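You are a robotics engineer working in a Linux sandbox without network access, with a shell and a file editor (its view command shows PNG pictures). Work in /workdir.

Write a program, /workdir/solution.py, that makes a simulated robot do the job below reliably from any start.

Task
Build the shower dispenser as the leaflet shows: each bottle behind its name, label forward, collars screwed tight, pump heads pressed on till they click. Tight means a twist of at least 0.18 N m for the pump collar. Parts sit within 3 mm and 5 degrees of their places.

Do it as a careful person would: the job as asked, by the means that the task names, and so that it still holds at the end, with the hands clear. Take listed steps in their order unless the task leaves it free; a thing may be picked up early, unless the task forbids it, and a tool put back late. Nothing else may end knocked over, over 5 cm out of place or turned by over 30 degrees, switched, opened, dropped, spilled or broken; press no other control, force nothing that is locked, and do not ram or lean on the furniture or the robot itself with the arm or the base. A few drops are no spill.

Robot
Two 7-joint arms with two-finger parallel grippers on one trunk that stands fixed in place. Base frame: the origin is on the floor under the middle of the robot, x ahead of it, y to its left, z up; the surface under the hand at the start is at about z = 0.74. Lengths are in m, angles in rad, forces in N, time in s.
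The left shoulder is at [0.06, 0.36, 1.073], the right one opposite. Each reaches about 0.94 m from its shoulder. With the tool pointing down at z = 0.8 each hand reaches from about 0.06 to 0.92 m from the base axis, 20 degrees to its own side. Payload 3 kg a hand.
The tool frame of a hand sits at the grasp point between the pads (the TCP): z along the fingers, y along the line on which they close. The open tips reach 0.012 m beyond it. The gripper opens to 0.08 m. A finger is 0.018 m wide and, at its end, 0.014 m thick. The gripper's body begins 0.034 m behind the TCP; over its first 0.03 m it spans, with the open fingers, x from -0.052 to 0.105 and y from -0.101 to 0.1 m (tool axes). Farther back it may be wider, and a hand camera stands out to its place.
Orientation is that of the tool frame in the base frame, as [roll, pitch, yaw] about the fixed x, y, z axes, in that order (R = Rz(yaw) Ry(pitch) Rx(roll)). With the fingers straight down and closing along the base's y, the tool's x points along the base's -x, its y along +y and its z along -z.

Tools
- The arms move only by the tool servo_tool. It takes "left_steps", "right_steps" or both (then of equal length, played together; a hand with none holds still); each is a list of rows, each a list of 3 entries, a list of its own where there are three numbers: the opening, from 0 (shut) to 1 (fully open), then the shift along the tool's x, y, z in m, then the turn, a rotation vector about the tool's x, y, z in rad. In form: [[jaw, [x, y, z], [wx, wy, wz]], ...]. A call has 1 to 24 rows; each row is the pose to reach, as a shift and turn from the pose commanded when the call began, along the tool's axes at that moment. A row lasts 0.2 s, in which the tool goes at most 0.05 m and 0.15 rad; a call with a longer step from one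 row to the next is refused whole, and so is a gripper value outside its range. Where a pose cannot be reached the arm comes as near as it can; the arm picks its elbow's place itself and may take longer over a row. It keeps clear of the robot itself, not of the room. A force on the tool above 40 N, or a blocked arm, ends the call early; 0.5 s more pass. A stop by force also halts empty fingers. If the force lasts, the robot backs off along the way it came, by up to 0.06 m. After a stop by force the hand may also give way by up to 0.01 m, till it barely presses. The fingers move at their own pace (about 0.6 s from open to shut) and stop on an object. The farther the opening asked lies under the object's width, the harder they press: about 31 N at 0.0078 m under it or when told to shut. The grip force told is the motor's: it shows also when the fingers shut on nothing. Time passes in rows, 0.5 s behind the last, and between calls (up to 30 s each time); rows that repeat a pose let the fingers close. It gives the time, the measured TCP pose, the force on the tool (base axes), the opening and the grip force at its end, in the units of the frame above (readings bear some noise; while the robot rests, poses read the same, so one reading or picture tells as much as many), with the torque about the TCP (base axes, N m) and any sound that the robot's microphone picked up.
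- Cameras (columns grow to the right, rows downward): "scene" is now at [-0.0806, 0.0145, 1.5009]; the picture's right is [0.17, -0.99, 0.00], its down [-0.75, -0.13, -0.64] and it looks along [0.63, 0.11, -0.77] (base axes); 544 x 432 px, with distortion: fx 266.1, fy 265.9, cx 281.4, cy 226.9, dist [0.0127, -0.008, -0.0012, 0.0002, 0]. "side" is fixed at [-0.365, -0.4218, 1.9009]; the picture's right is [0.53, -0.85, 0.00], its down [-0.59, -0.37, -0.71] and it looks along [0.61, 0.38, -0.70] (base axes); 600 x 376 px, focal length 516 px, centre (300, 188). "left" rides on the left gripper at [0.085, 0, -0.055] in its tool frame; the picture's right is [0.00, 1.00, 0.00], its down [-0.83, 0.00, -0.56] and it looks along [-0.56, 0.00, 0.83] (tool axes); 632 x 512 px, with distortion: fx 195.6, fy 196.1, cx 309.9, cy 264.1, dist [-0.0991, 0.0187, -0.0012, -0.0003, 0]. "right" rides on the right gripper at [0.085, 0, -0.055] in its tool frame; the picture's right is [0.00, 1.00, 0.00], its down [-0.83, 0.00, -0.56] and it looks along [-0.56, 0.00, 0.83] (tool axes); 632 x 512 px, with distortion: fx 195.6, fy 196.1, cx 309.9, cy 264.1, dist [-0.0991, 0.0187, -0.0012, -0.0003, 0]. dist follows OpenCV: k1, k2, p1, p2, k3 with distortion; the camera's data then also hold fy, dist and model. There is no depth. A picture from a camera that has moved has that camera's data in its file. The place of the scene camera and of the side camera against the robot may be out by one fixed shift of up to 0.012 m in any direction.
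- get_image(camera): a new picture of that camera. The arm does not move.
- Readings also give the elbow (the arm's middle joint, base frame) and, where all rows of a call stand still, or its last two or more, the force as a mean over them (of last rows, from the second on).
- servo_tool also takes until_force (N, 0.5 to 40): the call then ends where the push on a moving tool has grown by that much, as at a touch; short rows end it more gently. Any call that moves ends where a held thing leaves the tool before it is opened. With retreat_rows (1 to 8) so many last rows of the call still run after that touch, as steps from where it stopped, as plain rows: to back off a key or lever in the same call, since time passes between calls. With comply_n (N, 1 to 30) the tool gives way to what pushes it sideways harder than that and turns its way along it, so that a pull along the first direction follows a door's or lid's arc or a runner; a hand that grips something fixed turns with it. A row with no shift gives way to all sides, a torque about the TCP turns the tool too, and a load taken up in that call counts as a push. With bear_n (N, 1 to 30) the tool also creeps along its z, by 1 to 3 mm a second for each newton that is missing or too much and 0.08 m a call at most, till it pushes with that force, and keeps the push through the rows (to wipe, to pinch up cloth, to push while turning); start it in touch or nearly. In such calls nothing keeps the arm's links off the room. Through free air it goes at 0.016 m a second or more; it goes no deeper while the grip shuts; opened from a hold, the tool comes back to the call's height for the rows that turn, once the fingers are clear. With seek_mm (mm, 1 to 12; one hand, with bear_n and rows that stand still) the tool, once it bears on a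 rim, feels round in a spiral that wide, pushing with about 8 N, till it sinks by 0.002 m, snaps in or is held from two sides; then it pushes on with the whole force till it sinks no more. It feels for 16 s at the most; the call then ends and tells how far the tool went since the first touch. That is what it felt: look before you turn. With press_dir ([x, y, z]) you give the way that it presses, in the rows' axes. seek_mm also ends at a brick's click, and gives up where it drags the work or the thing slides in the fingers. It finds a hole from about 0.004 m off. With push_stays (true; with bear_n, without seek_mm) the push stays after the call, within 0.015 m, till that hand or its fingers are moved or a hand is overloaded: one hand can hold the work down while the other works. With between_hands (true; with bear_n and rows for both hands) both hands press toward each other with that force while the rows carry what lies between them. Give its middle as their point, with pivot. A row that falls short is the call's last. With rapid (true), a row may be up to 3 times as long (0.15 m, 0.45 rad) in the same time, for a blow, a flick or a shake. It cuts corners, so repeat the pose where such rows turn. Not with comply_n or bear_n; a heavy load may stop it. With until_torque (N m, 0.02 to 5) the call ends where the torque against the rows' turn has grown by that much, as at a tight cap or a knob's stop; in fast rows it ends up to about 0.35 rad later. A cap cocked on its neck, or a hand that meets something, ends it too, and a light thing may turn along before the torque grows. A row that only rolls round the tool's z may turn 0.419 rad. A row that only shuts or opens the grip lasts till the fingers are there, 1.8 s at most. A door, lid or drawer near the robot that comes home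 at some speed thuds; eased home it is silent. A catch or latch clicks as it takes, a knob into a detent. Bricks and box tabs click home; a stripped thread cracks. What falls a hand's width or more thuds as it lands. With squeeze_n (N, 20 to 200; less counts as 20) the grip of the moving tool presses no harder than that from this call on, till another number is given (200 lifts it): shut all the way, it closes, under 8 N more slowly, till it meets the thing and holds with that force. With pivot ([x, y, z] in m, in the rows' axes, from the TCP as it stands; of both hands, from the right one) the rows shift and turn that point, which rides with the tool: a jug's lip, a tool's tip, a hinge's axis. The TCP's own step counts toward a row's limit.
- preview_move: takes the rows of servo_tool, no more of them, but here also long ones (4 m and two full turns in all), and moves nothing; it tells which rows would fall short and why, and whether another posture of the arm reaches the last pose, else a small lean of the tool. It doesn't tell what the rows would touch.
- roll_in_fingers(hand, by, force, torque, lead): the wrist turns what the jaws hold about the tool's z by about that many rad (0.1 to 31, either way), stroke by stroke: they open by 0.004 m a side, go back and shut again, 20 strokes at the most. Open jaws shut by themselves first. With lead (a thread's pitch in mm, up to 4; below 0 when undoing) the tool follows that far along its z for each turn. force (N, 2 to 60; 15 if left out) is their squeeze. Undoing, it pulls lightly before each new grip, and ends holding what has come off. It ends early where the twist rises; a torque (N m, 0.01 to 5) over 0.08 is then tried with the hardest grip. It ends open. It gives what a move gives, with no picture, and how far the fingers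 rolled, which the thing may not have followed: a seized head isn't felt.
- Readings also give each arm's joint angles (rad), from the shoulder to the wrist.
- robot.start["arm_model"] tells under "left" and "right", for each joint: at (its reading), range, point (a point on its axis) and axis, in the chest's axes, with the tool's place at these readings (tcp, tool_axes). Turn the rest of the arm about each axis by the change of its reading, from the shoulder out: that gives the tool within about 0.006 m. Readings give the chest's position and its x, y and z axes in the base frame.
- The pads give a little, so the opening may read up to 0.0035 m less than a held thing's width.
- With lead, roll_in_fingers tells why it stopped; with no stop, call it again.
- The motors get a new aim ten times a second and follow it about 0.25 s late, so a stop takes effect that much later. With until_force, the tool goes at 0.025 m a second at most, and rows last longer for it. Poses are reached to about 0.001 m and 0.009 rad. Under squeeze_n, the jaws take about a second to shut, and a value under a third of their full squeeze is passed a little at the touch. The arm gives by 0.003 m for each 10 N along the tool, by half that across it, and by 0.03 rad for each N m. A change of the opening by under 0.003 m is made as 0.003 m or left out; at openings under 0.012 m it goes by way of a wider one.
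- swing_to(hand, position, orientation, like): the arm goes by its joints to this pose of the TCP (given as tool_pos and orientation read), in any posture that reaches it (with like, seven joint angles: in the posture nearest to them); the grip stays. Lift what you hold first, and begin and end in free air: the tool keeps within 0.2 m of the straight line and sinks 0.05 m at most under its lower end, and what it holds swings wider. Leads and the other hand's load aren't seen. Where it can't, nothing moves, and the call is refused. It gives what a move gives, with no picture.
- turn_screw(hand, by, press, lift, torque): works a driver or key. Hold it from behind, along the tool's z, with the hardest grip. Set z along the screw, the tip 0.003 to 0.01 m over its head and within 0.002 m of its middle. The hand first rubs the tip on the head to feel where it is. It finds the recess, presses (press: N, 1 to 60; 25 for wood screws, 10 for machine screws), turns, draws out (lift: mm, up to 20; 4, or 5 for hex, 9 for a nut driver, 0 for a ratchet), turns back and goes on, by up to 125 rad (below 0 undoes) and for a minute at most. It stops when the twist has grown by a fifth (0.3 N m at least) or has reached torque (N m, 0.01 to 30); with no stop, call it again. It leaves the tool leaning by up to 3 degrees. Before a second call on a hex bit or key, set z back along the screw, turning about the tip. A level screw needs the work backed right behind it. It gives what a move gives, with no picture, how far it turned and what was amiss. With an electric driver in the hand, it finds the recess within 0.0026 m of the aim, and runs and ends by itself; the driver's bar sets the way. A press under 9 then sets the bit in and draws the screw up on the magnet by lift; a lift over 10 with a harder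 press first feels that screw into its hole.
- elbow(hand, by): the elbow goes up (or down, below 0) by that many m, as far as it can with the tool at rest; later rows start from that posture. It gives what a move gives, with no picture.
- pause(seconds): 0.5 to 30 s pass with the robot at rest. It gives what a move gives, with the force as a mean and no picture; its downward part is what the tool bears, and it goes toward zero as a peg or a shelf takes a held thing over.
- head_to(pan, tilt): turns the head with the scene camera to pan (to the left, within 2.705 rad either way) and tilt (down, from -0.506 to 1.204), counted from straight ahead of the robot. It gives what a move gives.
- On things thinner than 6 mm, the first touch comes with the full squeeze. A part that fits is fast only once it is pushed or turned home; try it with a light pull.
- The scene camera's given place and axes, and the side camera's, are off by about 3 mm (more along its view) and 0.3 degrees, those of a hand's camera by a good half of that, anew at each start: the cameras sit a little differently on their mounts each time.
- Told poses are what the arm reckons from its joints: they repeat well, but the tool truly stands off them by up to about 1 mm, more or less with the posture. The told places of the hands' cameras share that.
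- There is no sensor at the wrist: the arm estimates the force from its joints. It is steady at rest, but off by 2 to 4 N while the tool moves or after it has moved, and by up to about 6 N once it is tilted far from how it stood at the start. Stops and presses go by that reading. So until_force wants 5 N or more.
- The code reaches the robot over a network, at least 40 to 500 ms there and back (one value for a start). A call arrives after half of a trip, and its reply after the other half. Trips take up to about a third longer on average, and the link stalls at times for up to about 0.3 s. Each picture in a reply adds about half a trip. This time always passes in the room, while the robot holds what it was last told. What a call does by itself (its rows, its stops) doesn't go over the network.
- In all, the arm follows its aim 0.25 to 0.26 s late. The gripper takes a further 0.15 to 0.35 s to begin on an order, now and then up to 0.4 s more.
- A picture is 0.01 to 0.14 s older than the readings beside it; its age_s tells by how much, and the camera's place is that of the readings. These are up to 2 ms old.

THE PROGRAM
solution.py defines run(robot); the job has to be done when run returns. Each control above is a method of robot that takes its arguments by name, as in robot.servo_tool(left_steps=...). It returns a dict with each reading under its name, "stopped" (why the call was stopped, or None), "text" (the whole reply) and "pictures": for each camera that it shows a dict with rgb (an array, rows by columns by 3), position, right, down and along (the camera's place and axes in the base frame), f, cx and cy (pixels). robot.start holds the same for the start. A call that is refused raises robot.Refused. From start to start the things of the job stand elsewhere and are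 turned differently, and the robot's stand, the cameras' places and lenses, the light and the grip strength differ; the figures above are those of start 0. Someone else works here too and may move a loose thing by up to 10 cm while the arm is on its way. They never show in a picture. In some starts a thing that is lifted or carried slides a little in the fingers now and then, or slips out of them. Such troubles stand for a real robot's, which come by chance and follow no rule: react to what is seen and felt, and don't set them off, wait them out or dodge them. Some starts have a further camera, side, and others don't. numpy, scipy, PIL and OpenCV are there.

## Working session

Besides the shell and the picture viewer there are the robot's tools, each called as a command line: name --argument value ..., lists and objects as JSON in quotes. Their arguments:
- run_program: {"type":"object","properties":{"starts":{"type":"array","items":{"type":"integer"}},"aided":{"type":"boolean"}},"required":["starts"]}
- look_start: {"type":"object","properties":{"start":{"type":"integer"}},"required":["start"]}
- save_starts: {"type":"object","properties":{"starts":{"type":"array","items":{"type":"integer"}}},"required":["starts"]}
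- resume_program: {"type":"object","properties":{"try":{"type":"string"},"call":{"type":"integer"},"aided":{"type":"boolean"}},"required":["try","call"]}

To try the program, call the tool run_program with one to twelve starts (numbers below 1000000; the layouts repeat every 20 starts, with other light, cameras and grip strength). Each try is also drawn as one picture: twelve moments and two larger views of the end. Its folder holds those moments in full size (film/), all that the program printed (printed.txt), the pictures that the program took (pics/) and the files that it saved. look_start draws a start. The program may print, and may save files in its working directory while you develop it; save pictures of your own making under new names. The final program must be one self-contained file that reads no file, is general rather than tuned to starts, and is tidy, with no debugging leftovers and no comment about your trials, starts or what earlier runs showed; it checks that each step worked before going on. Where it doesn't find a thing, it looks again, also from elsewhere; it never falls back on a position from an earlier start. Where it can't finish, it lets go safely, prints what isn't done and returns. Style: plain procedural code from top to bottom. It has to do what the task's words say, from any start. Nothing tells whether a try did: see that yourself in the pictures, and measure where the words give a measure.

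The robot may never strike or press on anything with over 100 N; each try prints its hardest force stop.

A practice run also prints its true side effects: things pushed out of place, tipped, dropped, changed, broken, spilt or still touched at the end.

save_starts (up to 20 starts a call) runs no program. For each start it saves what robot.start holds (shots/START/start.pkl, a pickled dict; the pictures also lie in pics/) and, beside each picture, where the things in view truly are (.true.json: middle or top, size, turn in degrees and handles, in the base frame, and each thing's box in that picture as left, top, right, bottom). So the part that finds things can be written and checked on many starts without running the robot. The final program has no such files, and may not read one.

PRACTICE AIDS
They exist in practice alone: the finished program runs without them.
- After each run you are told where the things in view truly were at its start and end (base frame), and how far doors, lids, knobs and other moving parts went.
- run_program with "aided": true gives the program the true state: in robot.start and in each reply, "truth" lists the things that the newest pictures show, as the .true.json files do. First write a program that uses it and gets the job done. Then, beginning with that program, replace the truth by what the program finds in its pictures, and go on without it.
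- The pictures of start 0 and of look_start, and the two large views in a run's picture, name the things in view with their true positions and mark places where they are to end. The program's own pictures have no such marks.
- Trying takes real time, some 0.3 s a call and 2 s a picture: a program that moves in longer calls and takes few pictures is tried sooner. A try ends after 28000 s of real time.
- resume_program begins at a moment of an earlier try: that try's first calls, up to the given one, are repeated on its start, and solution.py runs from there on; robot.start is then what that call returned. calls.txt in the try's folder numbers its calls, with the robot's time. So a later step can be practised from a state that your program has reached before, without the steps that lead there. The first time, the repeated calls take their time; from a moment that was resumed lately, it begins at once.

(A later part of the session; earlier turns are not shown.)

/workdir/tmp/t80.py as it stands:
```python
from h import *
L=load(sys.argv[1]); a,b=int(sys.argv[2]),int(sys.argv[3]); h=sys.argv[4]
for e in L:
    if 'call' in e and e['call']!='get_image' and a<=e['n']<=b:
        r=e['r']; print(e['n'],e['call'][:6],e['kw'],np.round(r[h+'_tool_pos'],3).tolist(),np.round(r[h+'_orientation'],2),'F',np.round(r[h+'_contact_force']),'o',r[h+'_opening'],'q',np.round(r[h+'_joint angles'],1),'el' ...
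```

run_program --starts '[383,384,385,386,387,388,389,390,391,392]' --aided true

```text
start 383: the program ran to its end; ended at 1089 s after 639 calls; force stops 0; side effects: none; picture: runs/052_start383/film.png
truly, at the start (base frame, m): locking bar middle [0.57, 0.0, 0.764], turned -90.0 degrees; square shampoo bottle middle [0.665, 0.237, 0.81], turned -69.0 degrees; dispenser pump middle [0.77, -0.18, 0.808], turned -90.0 degrees; square conditioner bottle middle [0.77, 0.18, 0.81], turned -90.0 degrees; dispenser pump middle [0.77, -0.24, 0.808], turned -90.0 degrees; square shower gel bottle middle [0.77, 0.29, 0.81], turned -90.0 degrees; dispenser pump middle [0.77, -0.3, 0.808], turned -90.0 degrees; pump collar middle [0.68, -0.175, 0.759], turned -90.0 degrees; pump head middle [0.586, -0.175, 0.761], turned -90.0 degrees; pump collar middle [0.68, -0.241, 0.759], turned -90.0 degrees; pump head middle [0.586, -0.241, 0.761], turned -90.0 degrees; pump collar middle [0.68, -0.307, 0.759], turned -90.0 degrees; pump head middle [0.586, -0.307, 0.761], turned -90.0 degrees; letter box door of flat 8 middle [0.542, -0.596, 1.007], turned to 0.0 degrees (shut 0.0, open 88.0); letter flap of flat 8 middle [0.542, -0.596, 1.04], turned to -0.0 degrees (shut 0.0, open 80.0); letter box door of flat 6 middle [0.542, -0.596, 1.132], turned to 0.0 degrees (shut 0.0, open 88.0)
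truly, at the end (base frame, m): locking bar middle [0.71, 0.0, 0.858], turned -90.0 degrees; square shampoo bottle middle [0.711, 0.069, 0.817], turned -90.0 degrees; dispenser pump middle [0.711, -0.067, 0.851], turned -94.0 degrees; square conditioner bottle middle [0.711, 0.001, 0.817], turned -90.0 degrees; dispenser pump middle [0.711, 0.069, 0.851], turned -90.0 degrees; square shower gel bottle middle [0.711, -0.067, 0.817], turned -91.0 degrees; dispenser pump middle [0.711, 0.001, 0.851], turned -90.0 degrees; pump collar middle [0.711, -0.067, 0.873], turned -88.0 degrees; pump head middle [0.702, -0.067, 0.904], turned -90.0 degrees; pump collar middle [0.711, 0.001, 0.873], turned -97.0 degrees; pump head middle [0.702, 0.001, 0.904], turned -90.0 degrees; pump collar middle [0.711, 0.069, 0.873], turned -77.0 degrees; pump head middle [0.702, 0.069, 0.904], turned -90.0 degrees; letter flap of flat 8 middle [0.542, -0.596, 1.04], turned to -0.0 degrees (shut 0.0, open 80.0); letter box door of flat 8 middle [0.542, -0.596, 1.007], turned to 0.0 degrees (shut 0.0, open 88.0); letter box door of flat 6 middle [0.542, -0.596, 1.132], turned to 0.0 degrees (shut 0.0, open 88.0)
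truly, parts that move: letter box door of flat 8 turns from 0 (shut) to 88 (open) degrees: 0 at the start, 0 to 0 on the way, 0 at the end; letter flap of flat 8 turns from 0 (shut) to 80 (open) degrees: -0 at the start, -0 to -0 on the way, -0 at the end; letter box door of flat 6 turns from 0 (shut) to 88 (open) degrees: 0 at the start, 0 to 0 on the way, 0 at the end; letter box door of flat 7 turns from 0 (shut) to 88 (open) degrees: 0 at the start, 0 to 0 on the way, 0 at the end; letter box door of flat 3 turns from 0 (shut) to 88 (open) degrees: 0 at the start, 0 to 0 on the way, 0 at the end

start 384: the program ran to its end; ended at 1065 s after 622 calls; force stops 0; side effects: none; picture: runs/052_start384/film.png
truly, at the start (base frame, m): locking bar middle [0.62, 0.0, 0.764], turned -90.0 degrees; square shampoo bottle middle [0.706, 0.239, 0.81], turned 178.0 degrees; dispenser pump middle [0.82, -0.18, 0.808], turned -90.0 degrees; square conditioner bottle middle [0.82, 0.18, 0.81], turned -90.0 degrees; dispenser pump middle [0.82, -0.24, 0.808], turned -90.0 degrees; square shower gel bottle middle [0.82, 0.29, 0.81], turned -90.0 degrees; dispenser pump middle [0.82, -0.3, 0.808], turned -90.0 degrees; pump collar middle [0.73, -0.175, 0.759], turned -90.0 degrees; pump head middle [0.641, -0.155, 0.761], turned -90.0 degrees; pump collar middle [0.73, -0.241, 0.759], turned -90.0 degrees; pump head middle [0.636, -0.241, 0.761], turned -90.0 degrees; pump collar middle [0.73, -0.307, 0.759], turned -90.0 degrees; pump head middle [0.636, -0.307, 0.761], turned -90.0 degrees; letter box door of flat 8 middle [0.592, -0.596, 1.007], turned to 0.0 degrees (shut 0.0, open 88.0); letter flap of flat 8 middle [0.592, -0.596, 1.04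], turned to -0.0 degrees (shut 0.0, open 80.0); letter box door of flat 6 middle [0.592, -0.596, 1.132], turned to 0.0 degrees (shut 0.0, open 88.0)
truly, at the end (base frame, m): locking bar middle [0.76, 0.0, 0.858], turned -90.0 degrees; square shampoo bottle middle [0.761, 0.068, 0.817], turned -90.0 degrees; dispenser pump middle [0.761, -0.067, 0.851], turned -51.0 degrees; square conditioner bottle middle [0.761, 0.001, 0.817], turned -90.0 degrees; dispenser pump middle [0.761, 0.068, 0.851], turned -53.0 degrees; square shower gel bottle middle [0.761, -0.067, 0.817], turned -90.0 degrees; dispenser pump middle [0.761, 0.001, 0.851], turned -97.0 degrees; pump collar middle [0.761, -0.067, 0.873], turned -85.0 degrees; pump head middle [0.752, 0.0, 0.904], turned -89.0 degrees; pump collar middle [0.761, 0.001, 0.873], turned -98.0 degrees; pump head middle [0.752, -0.067, 0.904], turned -90.0 degrees; pump collar middle [0.761, 0.068, 0.873], turned -104.0 degrees; pump head middle [0.752, 0.068, 0.904], turned -88.0 degrees; letter flap of flat 8 middle [0.592, -0.596, 1.04], turned to -0.0 degrees (shut 0.0, open 80.0); letter box door of flat 8 middle [0.592, -0.596, 1.007], turned to 0.0 degrees (shut 0.0, open 88.0); letter box door of flat 6 middle [0.592, -0.596, 1.132], turned to 0.0 degrees (shut 0.0, open 88.0)
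truly, parts that move: letter box door of flat 8 turns from 0 (shut) to 88 (open) degrees: 0 at the start, 0 to 0 on the way, 0 at the end; letter flap of flat 8 turns from 0 (shut) to 80 (open) degrees: -0 at the start, -0 to -0 on the way, -0 at the end; letter box door of flat 6 turns from 0 (shut) to 88 (open) degrees: 0 at the start, 0 to 0 on the way, 0 at the end; letter box door of flat 7 turns from 0 (shut) to 88 (open) degrees: 0 at the start, 0 to 0 on the way, 0 at the end; letter box lock of flat 7 turns from 0 (shut) to 90 (open) degrees: 0 at the start, 0 to 0 on the way, 0 at the end; letter box door of flat 5 turns from 0 (shut) to 88 (open) degrees: 0 at the start, 0 to 0 on the way, 0 at the end

start 385: the program ran to its end; ended at 716 s after 397 calls; force stops 0; side effects: none; picture: runs/052_start385/film.png
truly, at the start (base frame, m): locking bar middle [0.47, 0.05, 0.764], turned -90.0 degrees; square shampoo bottle middle [0.57, 0.3, 0.81], turned -90.0 degrees; dispenser pump middle [0.67, -0.13, 0.808], turned -90.0 degrees; square conditioner bottle middle [0.658, 0.238, 0.81], turned 87.0 degrees; dispenser pump middle [0.67, -0.19, 0.808], turned -90.0 degrees; square shower gel bottle middle [0.665, 0.316, 0.81], turned 37.0 degrees; dispenser pump middle [0.67, -0.25, 0.808], turned -90.0 degrees; pump collar middle [0.581, -0.107, 0.759], turned -55.0 degrees; pump head middle [0.486, -0.125, 0.761], turned -90.0 degrees; pump collar middle [0.58, -0.191, 0.759], turned -90.0 degrees; pump head middle [0.486, -0.191, 0.761], turned -90.0 degrees; pump collar middle [0.595, -0.246, 0.759], turned -169.0 degrees; pump head middle [0.486, -0.257, 0.761], turned -90.0 degrees; letter box lock of flat 5 middle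 [0.612, -0.56, 1.115], turned to 0.0 degrees (shut 0.0, open 90.0); letter box lock of flat 7 middle [0.612, -0.56, 0.99], turned to 0.0 degrees (shut 0.0, open 90.0); letter flap of flat 7 middle [0.712, -0.546, 1.04], turned to -0.0 degrees (shut 0.0, open 80.0)
truly, at the end (base frame, m): locking bar middle [0.611, 0.05, 0.858], turned -90.0 degrees; square shampoo bottle middle [0.61, 0.118, 0.817], turned -92.0 degrees; dispenser pump middle [0.609, 0.118, 0.851], turned -88.0 degrees; square conditioner bottle middle [0.61, 0.05, 0.817], turned -92.0 degrees; dispenser pump middle [0.61, 0.05, 0.851], turned -92.0 degrees; square shower gel bottle middle [0.611, -0.018, 0.817], turned -90.0 degrees; dispenser pump middle [0.611, -0.019, 0.851], turned -90.0 degrees; pump collar middle [0.61, 0.05, 0.873], turned -57.0 degrees; pump head middle [0.486, -0.125, 0.761], turned -90.0 degrees; pump collar middle [0.628, -0.109, 0.759], turned -96.0 degrees; pump head middle [0.486, -0.191, 0.761], turned -90.0 degrees; pump collar middle [0.61, 0.118, 0.873], turned -152.0 degrees; pump head middle [0.486, -0.257, 0.761], turned -90.0 degrees; dispenser caddy middle [0.61, 0.05, 0.817], turned -90.0 degrees; grey work board middle [0.58, 0.05, 0.786], turned -90.0 degrees; shower dispenser leaflet middle [0.927, -0.05, 0.873], turned -75.0 degrees
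truly, parts that move: letter box lock of flat 5 turns from 0 (shut) to 90 (open) degrees: 0 at the start, 0 to 0 on the way, 0 at the end; letter box lock of flat 7 turns from 0 (shut) to 90 (open) degrees: 0 at the start, 0 to 0 on the way, 0 at the end; letter flap of flat 7 turns from 0 (shut) to 80 (open) degrees: -0 at the start, -0 to -0 on the way, -0 at the end; letter flap of flat 8 turns from 0 (shut) to 80 (open) degrees: -0 at the start, -0 to -0 on the way, -0 at the end; letter box door of flat 8 turns from 0 (shut) to 88 (open) degrees: 0 at the start, 0 to 0 on the way, 0 at the end; letter box door of flat 6 turns from 0 (shut) to 88 (open) degrees: 0 at the start, 0 to 0 on the way, 0 at the end; letter box door of flat 7 turns from 0 (shut) to 88 (open) degrees: 0 at the start, 0 to 0 on the way, 0 at the end
CRASH RuntimeError('no way')

start 386: the program ran to its end; ended at 1143 s after 642 calls; force stops 0; side effects: none; picture: runs/052_start386/film.png
truly, at the start (base frame, m): locking bar middle [0.47, 0.05, 0.764], turned -90.0 degrees; square shampoo bottle middle [0.57, 0.281, 0.81], turned 150.0 degrees; dispenser pump middle [0.67, -0.13, 0.808], turned -90.0 degrees; square conditioner bottle middle [0.67, 0.23, 0.81], turned -90.0 degrees; dispenser pump middle [0.67, -0.19, 0.808], turned -90.0 degrees; square shower gel bottle middle [0.675, 0.333, 0.81], turned 125.0 degrees; dispenser pump middle [0.67, -0.25, 0.808], turned -90.0 degrees; pump collar middle [0.58, -0.125, 0.759], turned -90.0 degrees; pump head middle [0.486, -0.125, 0.761], turned -90.0 degrees; pump collar middle [0.58, -0.191, 0.759], turned -90.0 degrees; pump head middle [0.486, -0.191, 0.761], turned -90.0 degrees; pump collar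 middle [0.594, -0.259, 0.759], turned 91.0 degrees; pump head middle [0.479, -0.262, 0.761], turned -155.0 degrees; letter flap of flat 8 middle [0.442, -0.546, 1.04], turned to -0.0 degrees (shut 0.0, open 80.0); letter box door of flat 6 middle [0.442, -0.546, 1.132], turned to 0.0 degrees (shut 0.0, open 88.0); letter box door of flat 8 middle [0.442, -0.546, 1.007], turned to 0.0 degrees (shut 0.0, open 88.0)
truly, at the end (base frame, m): locking bar middle [0.61, 0.05, 0.858], turned -90.0 degrees; square shampoo bottle middle [0.611, 0.119, 0.817], turned -90.0 degrees; dispenser pump middle [0.611, 0.119, 0.851], turned -87.0 degrees; square conditioner bottle middle [0.611, 0.051, 0.817], turned -90.0 degrees; dispenser pump middle [0.611, 0.051, 0.851], turned -87.0 degrees; square shower gel bottle middle [0.611, -0.017, 0.817], turned -91.0 degrees; dispenser pump middle [0.611, -0.017, 0.851], turned -77.0 degrees; pump collar middle [0.611, -0.017, 0.873], turned -72.0 degrees; pump head middle [0.602, 0.051, 0.904], turned -91.0 degrees; pump collar middle [0.611, 0.051, 0.873], turned -106.0 degrees; pump head middle [0.602, 0.119, 0.904], turned -90.0 degrees; pump collar middle [0.611, 0.119, 0.873], turned 75.0 degrees; pump head middle [0.602, -0.018, 0.904], turned -90.0 degrees; letter flap of flat 8 middle [0.442, -0.546, 1.04], turned to -0.0 degrees (shut 0.0, open 80.0); letter box door of flat 8 middle [0.442, -0.546, 1.007], turned to 0.0 degrees (shut 0.0, open 88.0); letter box door of flat 6 middle [0.442, -0.546, 1.132], turned to 0.0 degrees (shut 0.0, open 88.0)
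truly, parts that move: letter flap of flat 8 turns from 0 (shut) to 80 (open) degrees: -0 at the start, -0 to -0 on the way, -0 at the end; letter box door of flat 6 turns from 0 (shut) to 88 (open) degrees: 0 at the start, 0 to 0 on the way, 0 at the end; letter box door of flat 8 turns from 0 (shut) to 88 (open) degrees: 0 at the start, 0 to 0 on the way, 0 at the end; letter box door of flat 7 turns from 0 (shut) to 88 (open) degrees: 0 at the start, 0 to 0 on the way, 0 at the end; letter flap of flat 7 turns from 0 (shut) to 80 (open) degrees: -0 at the start, -0 to -0 on the way, -0 at the end; letter box door of flat 5 turns from 0 (shut) to 88 (open) degrees: 0 at the start, 0 to 0 on the way, 0 at the end; letter box lock of flat 8 turns from 0 (shut) to 90 (open) degrees: 0 at the start, 0 to 0 on the way, 0 at the end

start 387: the program ran to its end; ended at 903 s after 578 calls; force stops 0; side effects: none; picture: runs/052_start387/film.png
truly, at the start (base frame, m): locking bar middle [0.52, 0.0, 0.764], turned -90.0 degrees; square shampoo bottle middle [0.62, 0.25, 0.81], turned -90.0 degrees; dispenser pump middle [0.72, -0.18, 0.808], turned -90.0 degrees; square conditioner bottle middle [0.72, 0.18, 0.81], turned -90.0 degrees; dispenser pump middle [0.72, -0.24, 0.808], turned -90.0 degrees; square shower gel bottle middle [0.709, 0.275, 0.81], turned 42.0 degrees; dispenser pump middle [0.72, -0.3, 0.808], turned -90.0 degrees; pump collar middle [0.63, -0.175, 0.759], turned -90.0 degrees; pump head middle [0.536, -0.175, 0.761], turned -90.0 degrees; pump collar middle [0.63, -0.241, 0.759], turned -90.0 degrees; pump head middle [0.536, -0.241, 0.761], turned -90.0 degrees; pump collar middle [0.63, -0.307, 0.759], turned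 -90.0 degrees; pump head middle [0.537, -0.319, 0.761], turned 11.0 degrees; letter box door of flat 8 middle [0.492, -0.596, 1.007], turned to 0.0 degrees (shut 0.0, open 88.0); letter flap of flat 8 middle [0.492, -0.596, 1.04], turned to -0.0 degrees (shut 0.0, open 80.0); letter box door of flat 6 middle [0.492, -0.596, 1.132], turned to 0.0 degrees (shut 0.0, open 88.0)
truly, at the end (base frame, m): locking bar middle [0.661, 0.0, 0.858], turned -90.0 degrees; square shampoo bottle middle [0.661, 0.069, 0.817], turned -90.0 degrees; dispenser pump middle [0.661, -0.067, 0.851], turned -77.0 degrees; square conditioner bottle middle [0.661, 0.001, 0.817], turned -90.0 degrees; dispenser pump middle [0.66, 0.069, 0.851], turned -90.0 degrees; square shower gel bottle middle [0.661, -0.067, 0.817], turned -90.0 degrees; dispenser pump middle [0.661, 0.001, 0.851], turned -96.0 degrees; pump collar middle [0.661, -0.067, 0.873], turned -86.0 degrees; pump head middle [0.652, 0.001, 0.904], turned -89.0 degrees; pump collar middle [0.661, 0.001, 0.873], turned -109.0 degrees; pump head middle [0.652, 0.069, 0.904], turned -90.0 degrees; pump collar middle [0.661, 0.069, 0.873], turned -102.0 degrees; pump head middle [0.652, -0.067, 0.904], turned -90.0 degrees; letter flap of flat 8 middle [0.492, -0.596, 1.04], turned to -0.0 degrees (shut 0.0, open 80.0); letter box door of flat 8 middle [0.492, -0.596, 1.007], turned to 0.0 degrees (shut 0.0, open 88.0); letter box door of flat 6 middle [0.492, -0.596, 1.132], turned to 0.0 degrees (shut 0.0, open 88.0)
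truly, parts that move: letter box door of flat 8 turns from 0 (shut) to 88 (open) degrees: 0 at the start, 0 to 0 on the way, 0 at the end; letter flap of flat 8 turns from 0 (shut) to 80 (open) degrees: -0 at the start, -0 to -0 on the way, -0 at the end; letter box door of flat 6 turns from 0 (shut) to 88 (open) degrees: 0 at the start, 0 to 0 on the way, 0 at the end; letter box lock of flat 7 turns from 0 (shut) to 90 (open) degrees: 0 at the start, 0 to 0 on the way, 0 at the end; letter box door of flat 7 turns from 0 (shut) to 88 (open) degrees: 0 at the start, 0 to 0 on the way, 0 at the end; letter box door of flat 5 turns from 0 (shut) to 88 (open) degrees: 0 at the start, 0 to 0 on the way, 0 at the end

start 388: the program ran to its end; ended at 997 s after 601 calls; force stops 0; side effects: none; picture: runs/052_start388/film.png
truly, at the start (base frame, m): locking bar middle [0.52, 0.0, 0.764], turned -90.0 degrees; square shampoo bottle middle [0.62, 0.25, 0.81], turned -90.0 degrees; dispenser pump middle [0.72, -0.18, 0.808], turned -90.0 degrees; square conditioner bottle middle [0.72, 0.18, 0.81], turned -90.0 degrees; dispenser pump middle [0.72, -0.24, 0.808], turned -90.0 degrees; square shower gel bottle middle [0.737, 0.309, 0.81], turned -176.0 degrees; dispenser pump middle [0.72, -0.3, 0.808], turned -90.0 degrees; pump collar middle [0.63, -0.175, 0.759], turned -90.0 degrees; pump head middle [0.554, -0.151, 0.761], turned 123.0 degrees; pump collar middle [0.63, -0.241, 0.759], turned -90.0 degrees; pump head middle [0.536, -0.241, 0.761], turned -90.0 degrees; pump collar middle [0.63, -0.307, 0.759], turned -90.0 degrees; pump head middle [0.536, -0.307, 0.761], turned -90.0 degrees; letter box lock of flat 5 middle [0.662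, -0.61, 1.115], turned to 0.0 degrees (shut 0.0, open 90.0); letter flap of flat 8 middle [0.492, -0.596, 1.04], turned to -0.0 degrees (shut 0.0, open 80.0); letter box lock of flat 7 middle [0.662, -0.61, 0.99], turned to 0.0 degrees (shut 0.0, open 90.0)
truly, at the end (base frame, m): locking bar middle [0.66, 0.0, 0.858], turned -90.0 degrees; square shampoo bottle middle [0.661, 0.069, 0.817], turned -90.0 degrees; dispenser pump middle [0.661, -0.067, 0.851], turned -90.0 degrees; square conditioner bottle middle [0.661, 0.001, 0.817], turned -90.0 degrees; dispenser pump middle [0.661, 0.069, 0.851], turned -91.0 degrees; square shower gel bottle middle [0.661, -0.067, 0.817], turned -90.0 degrees; dispenser pump middle [0.66, 0.001, 0.851], turned -91.0 degrees; pump collar middle [0.661, -0.067, 0.873], turned -90.0 degrees; pump head middle [0.652, -0.067, 0.904], turned -88.0 degrees; pump collar middle [0.661, 0.001, 0.873], turned -100.0 degrees; pump head middle [0.652, 0.001, 0.904], turned -90.0 degrees; pump collar middle [0.661, 0.069, 0.873], turned -110.0 degrees; pump head middle [0.652, 0.069, 0.904], turned -90.0 degrees; letter flap of flat 8 middle [0.492, -0.596, 1.04], turned to -0.0 degrees (shut 0.0, open 80.0); letter box door of flat 8 middle [0.492, -0.596, 1.007], turned to 0.0 degrees (shut 0.0, open 88.0); letter box door of flat 6 middle [0.492, -0.596, 1.132], turned to 0.0 degrees (shut 0.0, open 88.0)
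truly, parts that move: letter box lock of flat 5 turns from 0 (shut) to 90 (open) degrees: 0 at the start, 0 to 0 on the way, 0 at the end; letter flap of flat 8 turns from 0 (shut) to 80 (open) degrees: -0 at the start, -0 to -0 on the way, -0 at the end; letter box lock of flat 7 turns from 0 (shut) to 90 (open) degrees: 0 at the start, 0 to 0 on the way, 0 at the end; letter box door of flat 8 turns from 0 (shut) to 88 (open) degrees: 0 at the start, 0 to 0 on the way, 0 at the end; letter box door of flat 6 turns from 0 (shut) to 88 (open) degrees: 0 at the start, 0 to 0 on the way, 0 at the end; letter box door of flat 7 turns from 0 (shut) to 88 (open) degrees: 0 at the start, 0 to 0 on the way, 0 at the end; letter flap of flat 7 turns from 0 (shut) to 80 (open) degrees: -0 at the start, -0 to -0 on the way, -0 at the end

start 389: the program ran to its end; ended at 1405 s after 701 calls; force stops 0; side effects: none; picture: runs/052_start389/film.png
truly, at the start (base frame, m): locking bar middle [0.42, -0.05, 0.764], turned -90.0 degrees; square shampoo bottle middle [0.52, 0.2, 0.81], turned -90.0 degrees; dispenser pump middle [0.62, -0.23, 0.808], turned -90.0 degrees; square conditioner bottle middle [0.62, 0.13, 0.81], turned -90.0 degrees; dispenser pump middle [0.62, -0.29, 0.808], turned -90.0 degrees; square shower gel bottle middle [0.606, 0.257, 0.81], turned -123.0 degrees; dispenser pump middle [0.62, -0.35, 0.808], turned -90.0 degrees; pump collar middle [0.53, -0.225, 0.759], turned -90.0 degrees; pump head middle [0.462, -0.229, 0.761], turned 6.0 degrees; pump collar middle [0.521, -0.306, 0.759], turned 14.0 degrees; pump head middle [0.461, -0.282, 0.761], turned 176.0 degrees; pump collar middle [0.53, -0.357, 0.759], turned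 -90.0 degrees; pump head middle [0.436, -0.357, 0.761], turned -90.0 degrees; letter box door of flat 6 middle [0.392, -0.646, 1.132], turned to 0.0 degrees (shut 0.0, open 88.0); letter flap of flat 6 middle [0.392, -0.646, 1.165], turned to -0.0 degrees (shut 0.0, open 80.0); letter flap of flat 8 middle [0.392, -0.646, 1.04], turned to -0.0 degrees (shut 0.0, open 80.0)
truly, at the end (base frame, m): locking bar middle [0.56, -0.05, 0.858], turned -90.0 degrees; square shampoo bottle middle [0.561, 0.019, 0.817], turned -90.0 degrees; dispenser pump middle [0.56, -0.117, 0.851], turned -102.0 degrees; square conditioner bottle middle [0.56, -0.05, 0.817], turned -90.0 degrees; dispenser pump middle [0.561, 0.019, 0.851], turned -97.0 degrees; square shower gel bottle middle [0.561, -0.117, 0.817], turned -90.0 degrees; dispenser pump middle [0.56, -0.05, 0.851], turned -89.0 degrees; pump collar middle [0.561, -0.117, 0.873], turned -87.0 degrees; pump head middle [0.551, -0.05, 0.904], turned -90.0 degrees; pump collar middle [0.56, -0.05, 0.873], turned 1.0 degrees; pump head middle [0.551, -0.117, 0.904], turned -92.0 degrees; pump collar middle [0.561, 0.019, 0.873], turned -90.0 degrees; pump head middle [0.552, 0.019, 0.904], turned -90.0 degrees; letter flap of flat 8 middle [0.392, -0.646, 1.04], turned to -0.0 degrees (shut 0.0, open 80.0); letter box door of flat 8 middle [0.392, -0.646, 1.007], turned to 0.0 degrees (shut 0.0, open 88.0); letter box door of flat 6 middle [0.392, -0.646, 1.132], turned to 0.0 degrees (shut 0.0, open 88.0)
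truly, parts that move: letter box door of flat 6 turns from 0 (shut) to 88 (open) degrees: 0 at the start, 0 to 0 on the way, 0 at the end; letter flap of flat 6 turns from 0 (shut) to 80 (open) degrees: -0 at the start, -0 to -0 on the way, -0 at the end; letter flap of flat 8 turns from 0 (shut) to 80 (open) degrees: -0 at the start, -0 to -0 on the way, -0 at the end; letter box lock of flat 7 turns from 0 (shut) to 90 (open) degrees: 0 at the start, 0 to 0 on the way, 0 at the end; letter flap of flat 7 turns from 0 (shut) to 80 (open) degrees: -0 at the start, -0 to -0 on the way, -0 at the end; letter box door of flat 8 turns from 0 (shut) to 88 (open) degrees: 0 at the start, 0 to 0 on the way, 0 at the end; letter box door of flat 7 turns from 0 (shut) to 88 (open) degrees: 0 at the start, 0 to 0 on the way, 0 at the end

start 390: the program ran to its end; ended at 1008 s after 617 calls; force stops 0; side effects: none; picture: runs/052_start390/film.png
truly, at the start (base frame, m): locking bar middle [0.52, 0.15, 0.764], turned -90.0 degrees; square shampoo bottle middle [0.62, 0.4, 0.81], turned -90.0 degrees; dispenser pump middle [0.72, -0.03, 0.808], turned -90.0 degrees; square conditioner bottle middle [0.731, 0.328, 0.81], turned 77.0 degrees; dispenser pump middle [0.72, -0.09, 0.808], turned -90.0 degrees; square shower gel bottle middle [0.72, 0.44, 0.81], turned -90.0 degrees; dispenser pump middle [0.72, -0.15, 0.808], turned -90.0 degrees; pump collar middle [0.63, -0.025, 0.759], turned -90.0 degrees; pump head middle [0.536, -0.025, 0.761], turned -90.0 degrees; pump collar middle [0.63, -0.091, 0.759], turned -90.0 degrees; pump head middle [0.565, -0.108, 0.761], turned 97.0 degrees; pump collar middle [0.641, -0.172, 0.759], turned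 -120.0 degrees; pump head middle [0.54, -0.167, 0.761], turned -94.0 degrees; letter flap of flat 8 middle [0.492, -0.446, 1.04], turned to -0.0 degrees (shut 0.0, open 80.0); letter box door of flat 6 middle [0.492, -0.446, 1.132], turned to 0.0 degrees (shut 0.0, open 88.0); letter box door of flat 8 middle [0.492, -0.446, 1.007], turned to 0.0 degrees (shut 0.0, open 88.0)
truly, at the end (base frame, m): locking bar middle [0.66, 0.15, 0.858], turned -90.0 degrees; square shampoo bottle middle [0.661, 0.219, 0.817], turned -90.0 degrees; dispenser pump middle [0.661, 0.218, 0.851], turned -44.0 degrees; square conditioner bottle middle [0.661, 0.15, 0.817], turned -90.0 degrees; dispenser pump middle [0.661, 0.15, 0.851], turned -28.0 degrees; square shower gel bottle middle [0.661, 0.083, 0.817], turned -90.0 degrees; dispenser pump middle [0.661, 0.083, 0.851], turned -26.0 degrees; pump collar middle [0.661, 0.219, 0.873], turned -80.0 degrees; pump head middle [0.652, 0.218, 0.904], turned -89.0 degrees; pump collar middle [0.661, 0.15, 0.873], turned -61.0 degrees; pump head middle [0.652, 0.083, 0.904], turned -91.0 degrees; pump collar middle [0.661, 0.083, 0.873], turned -93.0 degrees; pump head middle [0.652, 0.15, 0.904], turned -91.0 degrees; letter flap of flat 8 middle [0.492, -0.446, 1.04], turned to -0.0 degrees (shut 0.0, open 80.0); letter box door of flat 8 middle [0.492, -0.446, 1.007], turned to 0.0 degrees (shut 0.0, open 88.0); letter box door of flat 6 middle [0.492, -0.446, 1.132], turned to 0.0 degrees (shut 0.0, open 88.0)
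truly, parts that move: letter flap of flat 8 turns from 0 (shut) to 80 (open) degrees: -0 at the start, -0 to -0 on the way, -0 at the end; letter box door of flat 6 turns from 0 (shut) to 88 (open) degrees: 0 at the start, 0 to 0 on the way, 0 at the end; letter box door of flat 8 turns from 0 (shut) to 88 (open) degrees: 0 at the start, 0 to 0 on the way, 0 at the end; letter box lock of flat 7 turns from 0 (shut) to 90 (open) degrees: 0 at the start, 0 to 0 on the way, 0 at the end; letter flap of flat 7 turns from 0 (shut) to 80 (open) degrees: -0 at the start, -0 to -0 on the way, -0 at the end; letter box door of flat 7 turns from 0 (shut) to 88 (open) degrees: 0 at the start, 0 to 0 on the way, 0 at the end

start 391: the program ran to its end; ended at 1168 s after 633 calls; force stops 0; side effects: none; picture: runs/052_start391/film.png
truly, at the start (base frame, m): locking bar middle [0.52, 0.1, 0.764], turned -90.0 degrees; square shampoo bottle middle [0.624, 0.316, 0.81], turned -69.0 degrees; dispenser pump middle [0.72, -0.08, 0.808], turned -90.0 degrees; square conditioner bottle middle [0.701, 0.282, 0.81], turned -113.0 degrees; dispenser pump middle [0.72, -0.14, 0.808], turned -90.0 degrees; square shower gel bottle middle [0.706, 0.368, 0.81], turned -146.0 degrees; dispenser pump middle [0.72, -0.2, 0.808], turned -90.0 degrees; pump collar middle [0.63, -0.075, 0.759], turned -90.0 degrees; pump head middle [0.536, -0.075, 0.761], turned -90.0 degrees; pump collar middle [0.63, -0.141, 0.759], turned -90.0 degrees; pump head middle [0.536, -0.141, 0.761], turned -90.0 degrees; pump collar middle [0.63, -0.207, 0.759], turned -90.0 degrees; pump head middle [0.536, -0.207, 0.761], turned -90.0 degrees; letter flap of flat 8 middle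 [0.492, -0.496, 1.04], turned to -0.0 degrees (shut 0.0, open 80.0); letter box door of flat 8 middle [0.492, -0.496, 1.007], turned to 0.0 degrees (shut 0.0, open 88.0); letter box door of flat 6 middle [0.492, -0.496, 1.132], turned to 0.0 degrees (shut 0.0, open 88.0)
truly, at the end (base frame, m): locking bar middle [0.66, 0.1, 0.858], turned -90.0 degrees; square shampoo bottle middle [0.661, 0.169, 0.817], turned -90.0 degrees; dispenser pump middle [0.661, 0.168, 0.851], turned -93.0 degrees; square conditioner bottle middle [0.661, 0.101, 0.817], turned -90.0 degrees; dispenser pump middle [0.661, 0.101, 0.851], turned -91.0 degrees; square shower gel bottle middle [0.661, 0.032, 0.817], turned -90.0 degrees; dispenser pump middle [0.661, 0.033, 0.851], turned -24.0 degrees; pump collar middle [0.661, 0.169, 0.873], turned -64.0 degrees; pump head middle [0.652, 0.101, 0.904], turned -90.0 degrees; pump collar middle [0.661, 0.032, 0.873], turned -80.0 degrees; pump head middle [0.652, 0.168, 0.904], turned -91.0 degrees; pump collar middle [0.661, 0.101, 0.873], turned -102.0 degrees; pump head middle [0.652, 0.033, 0.904], turned -91.0 degrees; letter flap of flat 8 middle [0.492, -0.496, 1.04], turned to -0.0 degrees (shut 0.0, open 80.0); letter box door of flat 8 middle [0.492, -0.496, 1.007], turned to 0.0 degrees (shut 0.0, open 88.0); letter box door of flat 6 middle [0.492, -0.496, 1.132], turned to 0.0 degrees (shut 0.0, open 88.0)
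truly, parts that move: letter flap of flat 8 turns from 0 (shut) to 80 (open) degrees: -0 at the start, -0 to -0 on the way, -0 at the end; letter box door of flat 8 turns from 0 (shut) to 88 (open) degrees: 0 at the start, 0 to 0 on the way, 0 at the end; letter box door of flat 6 turns from 0 (shut) to 88 (open) degrees: 0 at the start, 0 to 0 on the way, 0 at the end; letter box lock of flat 7 turns from 0 (shut) to 90 (open) degrees: 0 at the start, 0 to 0 on the way, 0 at the end; letter flap of flat 7 turns from 0 (shut) to 80 (open) degrees: -0 at the start, -0 to -0 on the way, -0 at the end; letter box door of flat 7 turns from 0 (shut) to 88 (open) degrees: 0 at the start, 0 to 0 on the way, 0 at the end

start 392: the program ran to its end; ended at 1056 s after 528 calls; force stops 0; side effects: none; picture: runs/052_start392/film.png
truly, at the start (base frame, m): locking bar middle [0.47, 0.05, 0.764], turned -90.0 degrees; square shampoo bottle middle [0.57, 0.3, 0.81], turned -90.0 degrees; dispenser pump middle [0.67, -0.13, 0.808], turned -90.0 degrees; square conditioner bottle middle [0.67, 0.23, 0.81], turned -90.0 degrees; dispenser pump middle [0.67, -0.19, 0.808], turned -90.0 degrees; square shower gel bottle middle [0.67, 0.34, 0.81], turned -90.0 degrees; dispenser pump middle [0.67, -0.25, 0.808], turned -90.0 degrees; pump collar middle [0.58, -0.125, 0.759], turned -90.0 degrees; pump head middle [0.486, -0.125, 0.761], turned -90.0 degrees; pump collar middle [0.593, -0.185, 0.759], turned -156.0 degrees; pump head middle [0.498, -0.171, 0.761], turned -124.0 degrees; pump collar middle [0.58, -0.257, 0.759], turned -90.0 degrees; pump head middle [0.486, -0.257, 0.761], turned -90.0 degrees; letter flap of flat 8 middle [0.442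, -0.546, 1.04], turned to -0.0 degrees (shut 0.0, open 80.0); letter box door of flat 8 middle [0.442, -0.546, 1.007], turned to 0.0 degrees (shut 0.0, open 88.0); letter box lock of flat 7 middle [0.612, -0.56, 0.99], turned to 0.0 degrees (shut 0.0, open 90.0)
truly, at the end (base frame, m): locking bar middle [0.61, 0.05, 0.858], turned -90.0 degrees; square shampoo bottle middle [0.611, 0.119, 0.817], turned -90.0 degrees; dispenser pump middle [0.611, 0.118, 0.851], turned -87.0 degrees; square conditioner bottle middle [0.611, 0.051, 0.817], turned -91.0 degrees; dispenser pump middle [0.611, 0.05, 0.851], turned -90.0 degrees; square shower gel bottle middle [0.611, -0.017, 0.817], turned -90.0 degrees; dispenser pump middle [0.611, -0.016, 0.851], turned -87.0 degrees; pump collar middle [0.611, -0.017, 0.873], turned -93.0 degrees; pump head middle [0.602, -0.016, 0.904], turned -90.0 degrees; pump collar middle [0.611, 0.051, 0.873], turned -126.0 degrees; pump head middle [0.602, 0.05, 0.904], turned -89.0 degrees; pump collar middle [0.611, 0.119, 0.873], turned -75.0 degrees; pump head middle [0.602, 0.118, 0.904], turned -90.0 degrees; letter flap of flat 8 middle [0.442, -0.546, 1.04], turned to -0.0 degrees (shut 0.0, open 80.0); letter box door of flat 8 middle [0.442, -0.546, 1.007], turned to 0.0 degrees (shut 0.0, open 88.0); letter box door of flat 6 middle [0.442, -0.546, 1.132], turned to 0.0 degrees (shut 0.0, open 88.0)
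truly, parts that move: letter flap of flat 8 turns from 0 (shut) to 80 (open) degrees: -0 at the start, -0 to -0 on the way, -0 at the end; letter box door of flat 8 turns from 0 (shut) to 88 (open) degrees: 0 at the start, 0 to 0 on the way, 0 at the end; letter box lock of flat 7 turns from 0 (shut) to 90 (open) degrees: 0 at the start, 0 to 0 on the way, 0 at the end; letter flap of flat 7 turns from 0 (shut) to 80 (open) degrees: -0 at the start, -0 to -0 on the way, -0 at the end; letter box door of flat 6 turns from 0 (shut) to 88 (open) degrees: 0 at the start, 0 to 0 on the way, 0 at the end; letter box door of flat 7 turns from 0 (shut) to 88 (open) degrees: 0 at the start, 0 to 0 on the way, 0 at the end
```

```bash
cd /workdir; python3 tmp/sum.py '052_*' | cut -c1-140 | grep -v "  tw \|locate\|LOSE\| cpu [0-9]* \[\|relay cpu\|push cpu\|NOT YET\|INJECTED\|thud\|RELAY None\|NOTE round\|clicks 3\|NOTE DROP"
```

```text
===== 052_start383 1088 #639  END cpu 156
  [bottle 0] 191 #112  RELAY (-104.5 212.7 24.2 y130 l90.0)
  [bottle 0] 244 #135  RELAY (-15.0 200.0 0.0 y-0 l0.0)
  [bottle 0] 277 #144  TROUBLE the bottle is not quite where it was
  [bottle 0] 288 #153  RELAY (-60.0 200.0 0.0 y80 l0.0)
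  [bottle 0] 341 #175  held change [1.4 2.4 0. ] [ 1.3 -0.6  0.7] err [-2.4  1.1  0.6] y180 true tilt 1
===== 052_start384 1065 #622  END cpu 108
  [head 2] 863 #496  held change [ 0.2  0.  -2.5] [ -0.6   3.3 -18.5] err [ 0.4 -0.5  1.6] y-1 true tilt 3
  [head 1] 907 #524  TROUBLE a part has been moved
  [head 1] 976 #566  INSTALLED head (-0.2 -0.7 144.0 y2 l0.1) err [ 0.1 -1.1  2.2] y1 true tilt 2 cpu 101
===== 052_start385 716 #397  END cpu 254
  [bar 1] 198 #129  held change [-0.1 -0.2  0.9] [ 6.1  0.2 -0.1] err [ 0.4  0.8 10.6] y0 true tilt 5
  [collar 2] 308 #208  TROUBLE a part has been moved
  [collar 0] 668 #386  NOTE ROUGH (18.1 -159.2 -0.0 y-0 l0.1) roll 95 -> NONE
  [collar 0] 668 #386  TROUBLE there is no way to take the collar
  [collar 0] 716 #397  NOTE ROUGH (18.5 -159.3 -0.0 y-0 l0.0) roll 5 -> NONE
  [collar 0] Traceback (most recent call last):
  [collar 0] raise RuntimeError('no way')
  [collar 0] RuntimeError: no way
    clicks 0
===== 052_start386 1142 #642  END cpu 98
  [bottle 2] 184 #99  TROUBLE stopped in row 6 (left hand): the held thing left the tool; the commanded pose is now the measured one
  [pump 1] 375 #224  held change [-0.6 -0.4 -3.5] [-0.5  0.6 -0. ] err [-0.3 -0.1 -0.7] y1 true tilt 0
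  [collar 2] 436 #262  TROUBLE a part has been moved
  [collar 2] 462 #277  TROUBLE the collar is not quite where it was
  [head 1] 1050 #589  held change [0.1 0.  0. ] [ 0.  -0.3 17. ] err [ 0.1  0.8 -0.1] y1 true tilt 0
===== 052_start387 902 #578  END cpu 91
  [bar 1] 188 #120  held change [ 0.  -0.2  0.3] [-4.9 -0.1 -0.4] err [ 0.   0.7 11.2] y-0 true tilt 5
  [collar 1] 422 #276  TROUBLE the collar is not between the fingers
  [collar 1] 439 #285  TROUBLE a part has been moved
  [head 0] 869 #555  held change [ 0.6 -0.2 -0. ] [ -0.   -1.  -18.6] err [0.7 0.6 0.4] y-1 true tilt 0
===== 052_start388 997 #601  END cpu 96
  [head 1] 874 #526  held change [-0.3  0.1  0.2] [0.  0.3 9.8] err [ 0.2  0.9 -0.3] y0 true tilt 0
===== 052_start389 1405 #701  END cpu 169
  [bottle 2] 164 #79  TROUBLE stopped in row 4 (left hand): the held thing left the tool; the commanded pose is now the measured one
  [bottle 2] 189 #90  RELAY (-149.5 162.6 22.7 y130 l90.0)
  [bottle 2] 241 #113  RELAY (-60.0 150.0 0.0 y-40 l0.0)
  [collar 2] 609 #313  TROUBLE the hand met something on its way to the collar
===== 052_start390 1008 #617  END cpu 110
===== 052_start391 1168 #633  END cpu 90
  [pump 2] 322 #176  held change [ 0.6  0.6 -1.6] [ 0.6 -0.5  0. ] err [ 0.7  0.5 -0.3] y1 true tilt 0
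  [head 0] 1026 #538  NOTE PULL False 0.7119896307493997
  [head 0] 1038 #548  NOTE PULL False 0.67416442563798
  [head 0] 1050 #558  NOTE PULL False 0.7364720039291253
  [head 0] 1063 #568  NOTE PULL False 0.7091472349933551
  [head 0] 1075 #578  NOTE PULL False 0.7199084319899358
  [head 0] 1076 #579  TROUBLE the head does not go in
  [head 0] 1129 #612  NOTE PULL False 0.732215840643926
===== 052_start392 1055 #528  END cpu 88
```

```bash
cd /workdir && sed -n '/#52[0-9] .*== install head 0/,$p' runs/052_start391/log.txt | cut -c1-150 | grep -v " caddy \| seat " | head -60; sed -n '/== install collar 2/,/#325 /p' runs/052_start389/log.txt | cut -c1-170| grep -v " caddy " | head -20
```

```text
 552 #286  == install collar 2 (-30.1 -175.1 -0.2 y0 l0.1)
 552 #286  pick right cost 2.5 tilt 10 yaw 25 open 50 (0.2 68.0 120.0 y15 l0.0)
 563 #290  hover (-30.5 -175.1 -0.2 y0 l0.1) err [-0.4  0.  -0.5] y-0 true tilt 0
 571 #294  picked open 32.5 43.8
 571 #294  NOTE DROP collar at 0.56
 575 #296  TROUBLE INJECTED drop
 576 #297  LOSE collar
 588 #305  locate collar ['(-30.7 -176.2 -0.0 y0 l0.0)']
 588 #305  NOTE round collar (-30.7 -176.2 -0.0 y0 l0.0) cpu 1 [('pump collar', array([ -31., -176.,    7.]), -90.0, 0), ('pump collar', array([ -39., -256.,    7.]), 14.
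 595 #308  == install collar 2 (-30.7 -176.2 -0.0 y0 l0.0)
 595 #308  pick right cost 2.5 tilt 10 yaw 25 open 50 (0.0 68.0 120.0 y15 l0.0)
 605 #312  hover (-31.6 -176.4 0.3 y0 l0.0) err [-0.4 -0.3 -0. ] y-0 true tilt 0
 609 #313  TROUBLE the hand met something on its way to the collar
 616 #318  == install collar 2 (-30.4 -307.1 0.1 y0 l0.1)
 616 #318  pick right cost 3.3 tilt 0 yaw 50 open 50 (-0.0 68.0 120.0 y0 l0.0)
 628 #322  hover (-30.3 -307.4 0.1 y0 l0.1) err [-0.2 -0.2 -0.3] y0 true tilt 0
 636 #326  picked open 32.3 44.5
 636 #326  NOTE DROP collar at 0.56
 640 #328  TROUBLE INJECTED drop
 642 #329  LOSE collar
```

```bash
cd /workdir && sed -n '/== install head 0/,$p' runs/052_start391/log.txt | cut -c1-130 | grep -v " caddy \|round" | head -70; cd tmp; python3 t80.py 052_start389 310 314 right
```

```text
 991 #516  == install head 0 (-115.2 -307.2 -0.0 y0 l0.1)
 991 #516  pick right cost 2.9 tilt 0 yaw 0 open 36 (0.0 -68.0 143.0 y-0 l0.0)
 997 #520  hover (-115.4 -307.0 0.0 y-0 l0.1) err [ 0.5 -0.  -0.7] y0 true tilt 0
1005 #524  picked open 20.2 30.3
1014 #529  held change [0.1 0.1 0.1] [ 0.   0.  -0.4] err [ 0.3  0.1 -0.7] y-0 true tilt 0
1014 #529  seat (-1.9 -69.6 143.0 y-0 l0.0) base err [-1.8 -2.6 -0.5] y-11 true tilt 0
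1017 #532  held change [-0.  -0.1  0.1] [ 0.  -0.1  0.3] err [ 0.3  0.5 -0.7] y0 true tilt 0
1017 #532  seat (-1.9 -69.5 143.0 y-0 l0.0) base err [-1.9 -2.5 -0.5] y-11 true tilt 0
1026 #538  NOTE PULL False 0.7119896307493997
1029 #542  held change [-0.  -0.   0.1] [-0.  -0.1  0.1] err [ 0.  -0.1 -0.4] y1 true tilt 0
1029 #542  seat (-1.8 -69.5 143.0 y-0 l0.0) base err [-1.8 -2.4 -0.5] y-11 true tilt 0
1038 #548  NOTE PULL False 0.67416442563798
1042 #552  held change [-0.  -0.   0.1] [ 0.  -0.1 -0.1] err [ 0.1  0.1 -0.5] y1 true tilt 0
1042 #552  seat (-1.8 -69.4 143.0 y-0 l0.0) base err [-1.8 -2.4 -0.5] y-11 true tilt 0
1050 #558  NOTE PULL False 0.7364720039291253
1054 #562  held change [0.  0.1 0.1] [-0.  -0.2  0. ] err [0.5 0.4 0.2] y0 true tilt 0
1054 #562  seat (-1.8 -69.4 143.0 y-0 l0.0) base err [-1.8 -2.4 -0.5] y-12 true tilt 0
1063 #568  NOTE PULL False 0.7091472349933551
1066 #572  held change [ 0. -0.  0.] [-0.  -0.1  0. ] err [ 0.6  0.4 -0.3] y0 true tilt 0
1066 #572  seat (-1.8 -69.4 143.0 y-0 l0.0) base err [-1.8 -2.4 -0.5] y-12 true tilt 0
1075 #578  NOTE PULL False 0.7199084319899358
1076 #579  TROUBLE the head does not go in
1094 #590  == install head 0 (-115.6 -307.9 1.1 y0 l0.1)
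1094 #590  pick right cost 2.9 tilt 0 yaw 0 open 36 (-0.1 -67.6 143.0 y-0 l0.0)
1101 #594  hover (-116.0 -307.8 1.1 y-0 l0.1) err [-0.1  0.2  0.4] y-0 true tilt 0
1109 #598  picked open 20.2 30.3
1117 #603  held change [ 0.2 -0.   0. ] [ 0.   0.  -0.4] err [-0.2 -0.3 -0.1] y0 true tilt 0
1117 #603  seat (-1.8 -69.5 143.0 y-0 l0.0) base err [-1.8 -2.4 -0.5] y-12 true tilt 0
1121 #606  held change [0. 0. 0.] [-0.  -0.   0.5] err [-0.   0.4 -0.1] y0 true tilt 0
1121 #606  seat (-1.8 -69.5 143.0 y-0 l0.0) base err [-1.8 -2.4 -0.5] y-12 true tilt 0
1129 #612  NOTE PULL False 0.732215840643926
1133 #616  held change [0.1 0.  0.1] [-0.  -0.1  0.1] err [-0.   0.  -0.3] y1 true tilt 0
1133 #616  seat (-2.0 -68.0 143.0 y-0 l0.0) base err [-2.   0.3 -0.5] y-16 true tilt 0
1136 #619  HEARD snap
1142 #619  pressed [-4.1, -1.6, 23.1] (-0.4 -67.6 143.0 y179 l179.8)
1142 #619  lowered dz -14.3 [-4.1, -1.6, 23.1]
1146 #623  seen (0.1 -67.5 144.1 y0 l0.0) 0.66 err [-0.2 -0.2  0.4] y1 true tilt 1
1157 #626  pressed [0.2, 0.3, 2.1] (-1.3 -67.2 173.6 y-110 l179.5)
1161 #630  seen (0.4 -67.7 143.5 y0 l0.0) 0.77 err [ 0.1 -0.5 -0.2] y1 true tilt 0
1161 #630  INSTALLED head (0.4 -67.7 143.5 y0 l0.0) err [ 0.1 -0.5 -0.2] y1 true tilt 0 cpu 90
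1168 #633  END cpu 90
310 servo_ {} [0.53, -0.227, 0.817] [-3.14  0.18 -2.7 ] F [-1. -0.  0.] o 0.05 q [-0.   0.3  0.2  2.5 -0.3  0.1  0. ] el [ 0.24 -0.34  1.35] 
311 pause {'seconds': 0.7} [0.53, -0.227, 0.817] [-3.14  0.18 -2.7 ] F [-0. -1. -0.] o 0.05 q [-0.   0.3  0.2  2.5 -0.3  0.1  0. ] el [ 0.24 -0.34  1.35] 
313 servo_ {'until_force': 8} [0.527, -0.227, 0.778] [-3.14  0.18 -2.7 ] F [-1.  1.  1.] o 0.05 q [ 0.1  0.4  0.1  2.5 -0.3  0.   0.1] el [ 0.27 -0.33  1.33] stopped in row 2 (right hand): the force
314 pause {'seconds': 1.0} [0.528, -0.227, 0.778] [-3.14  0.18 -2.7 ] F [-1.  0.  0.] o 0.05 q [ 0.1  0.4  0.1  2.5 -0.3  0.   0.1] el [ 0.27 -0.33  1.32] 
```

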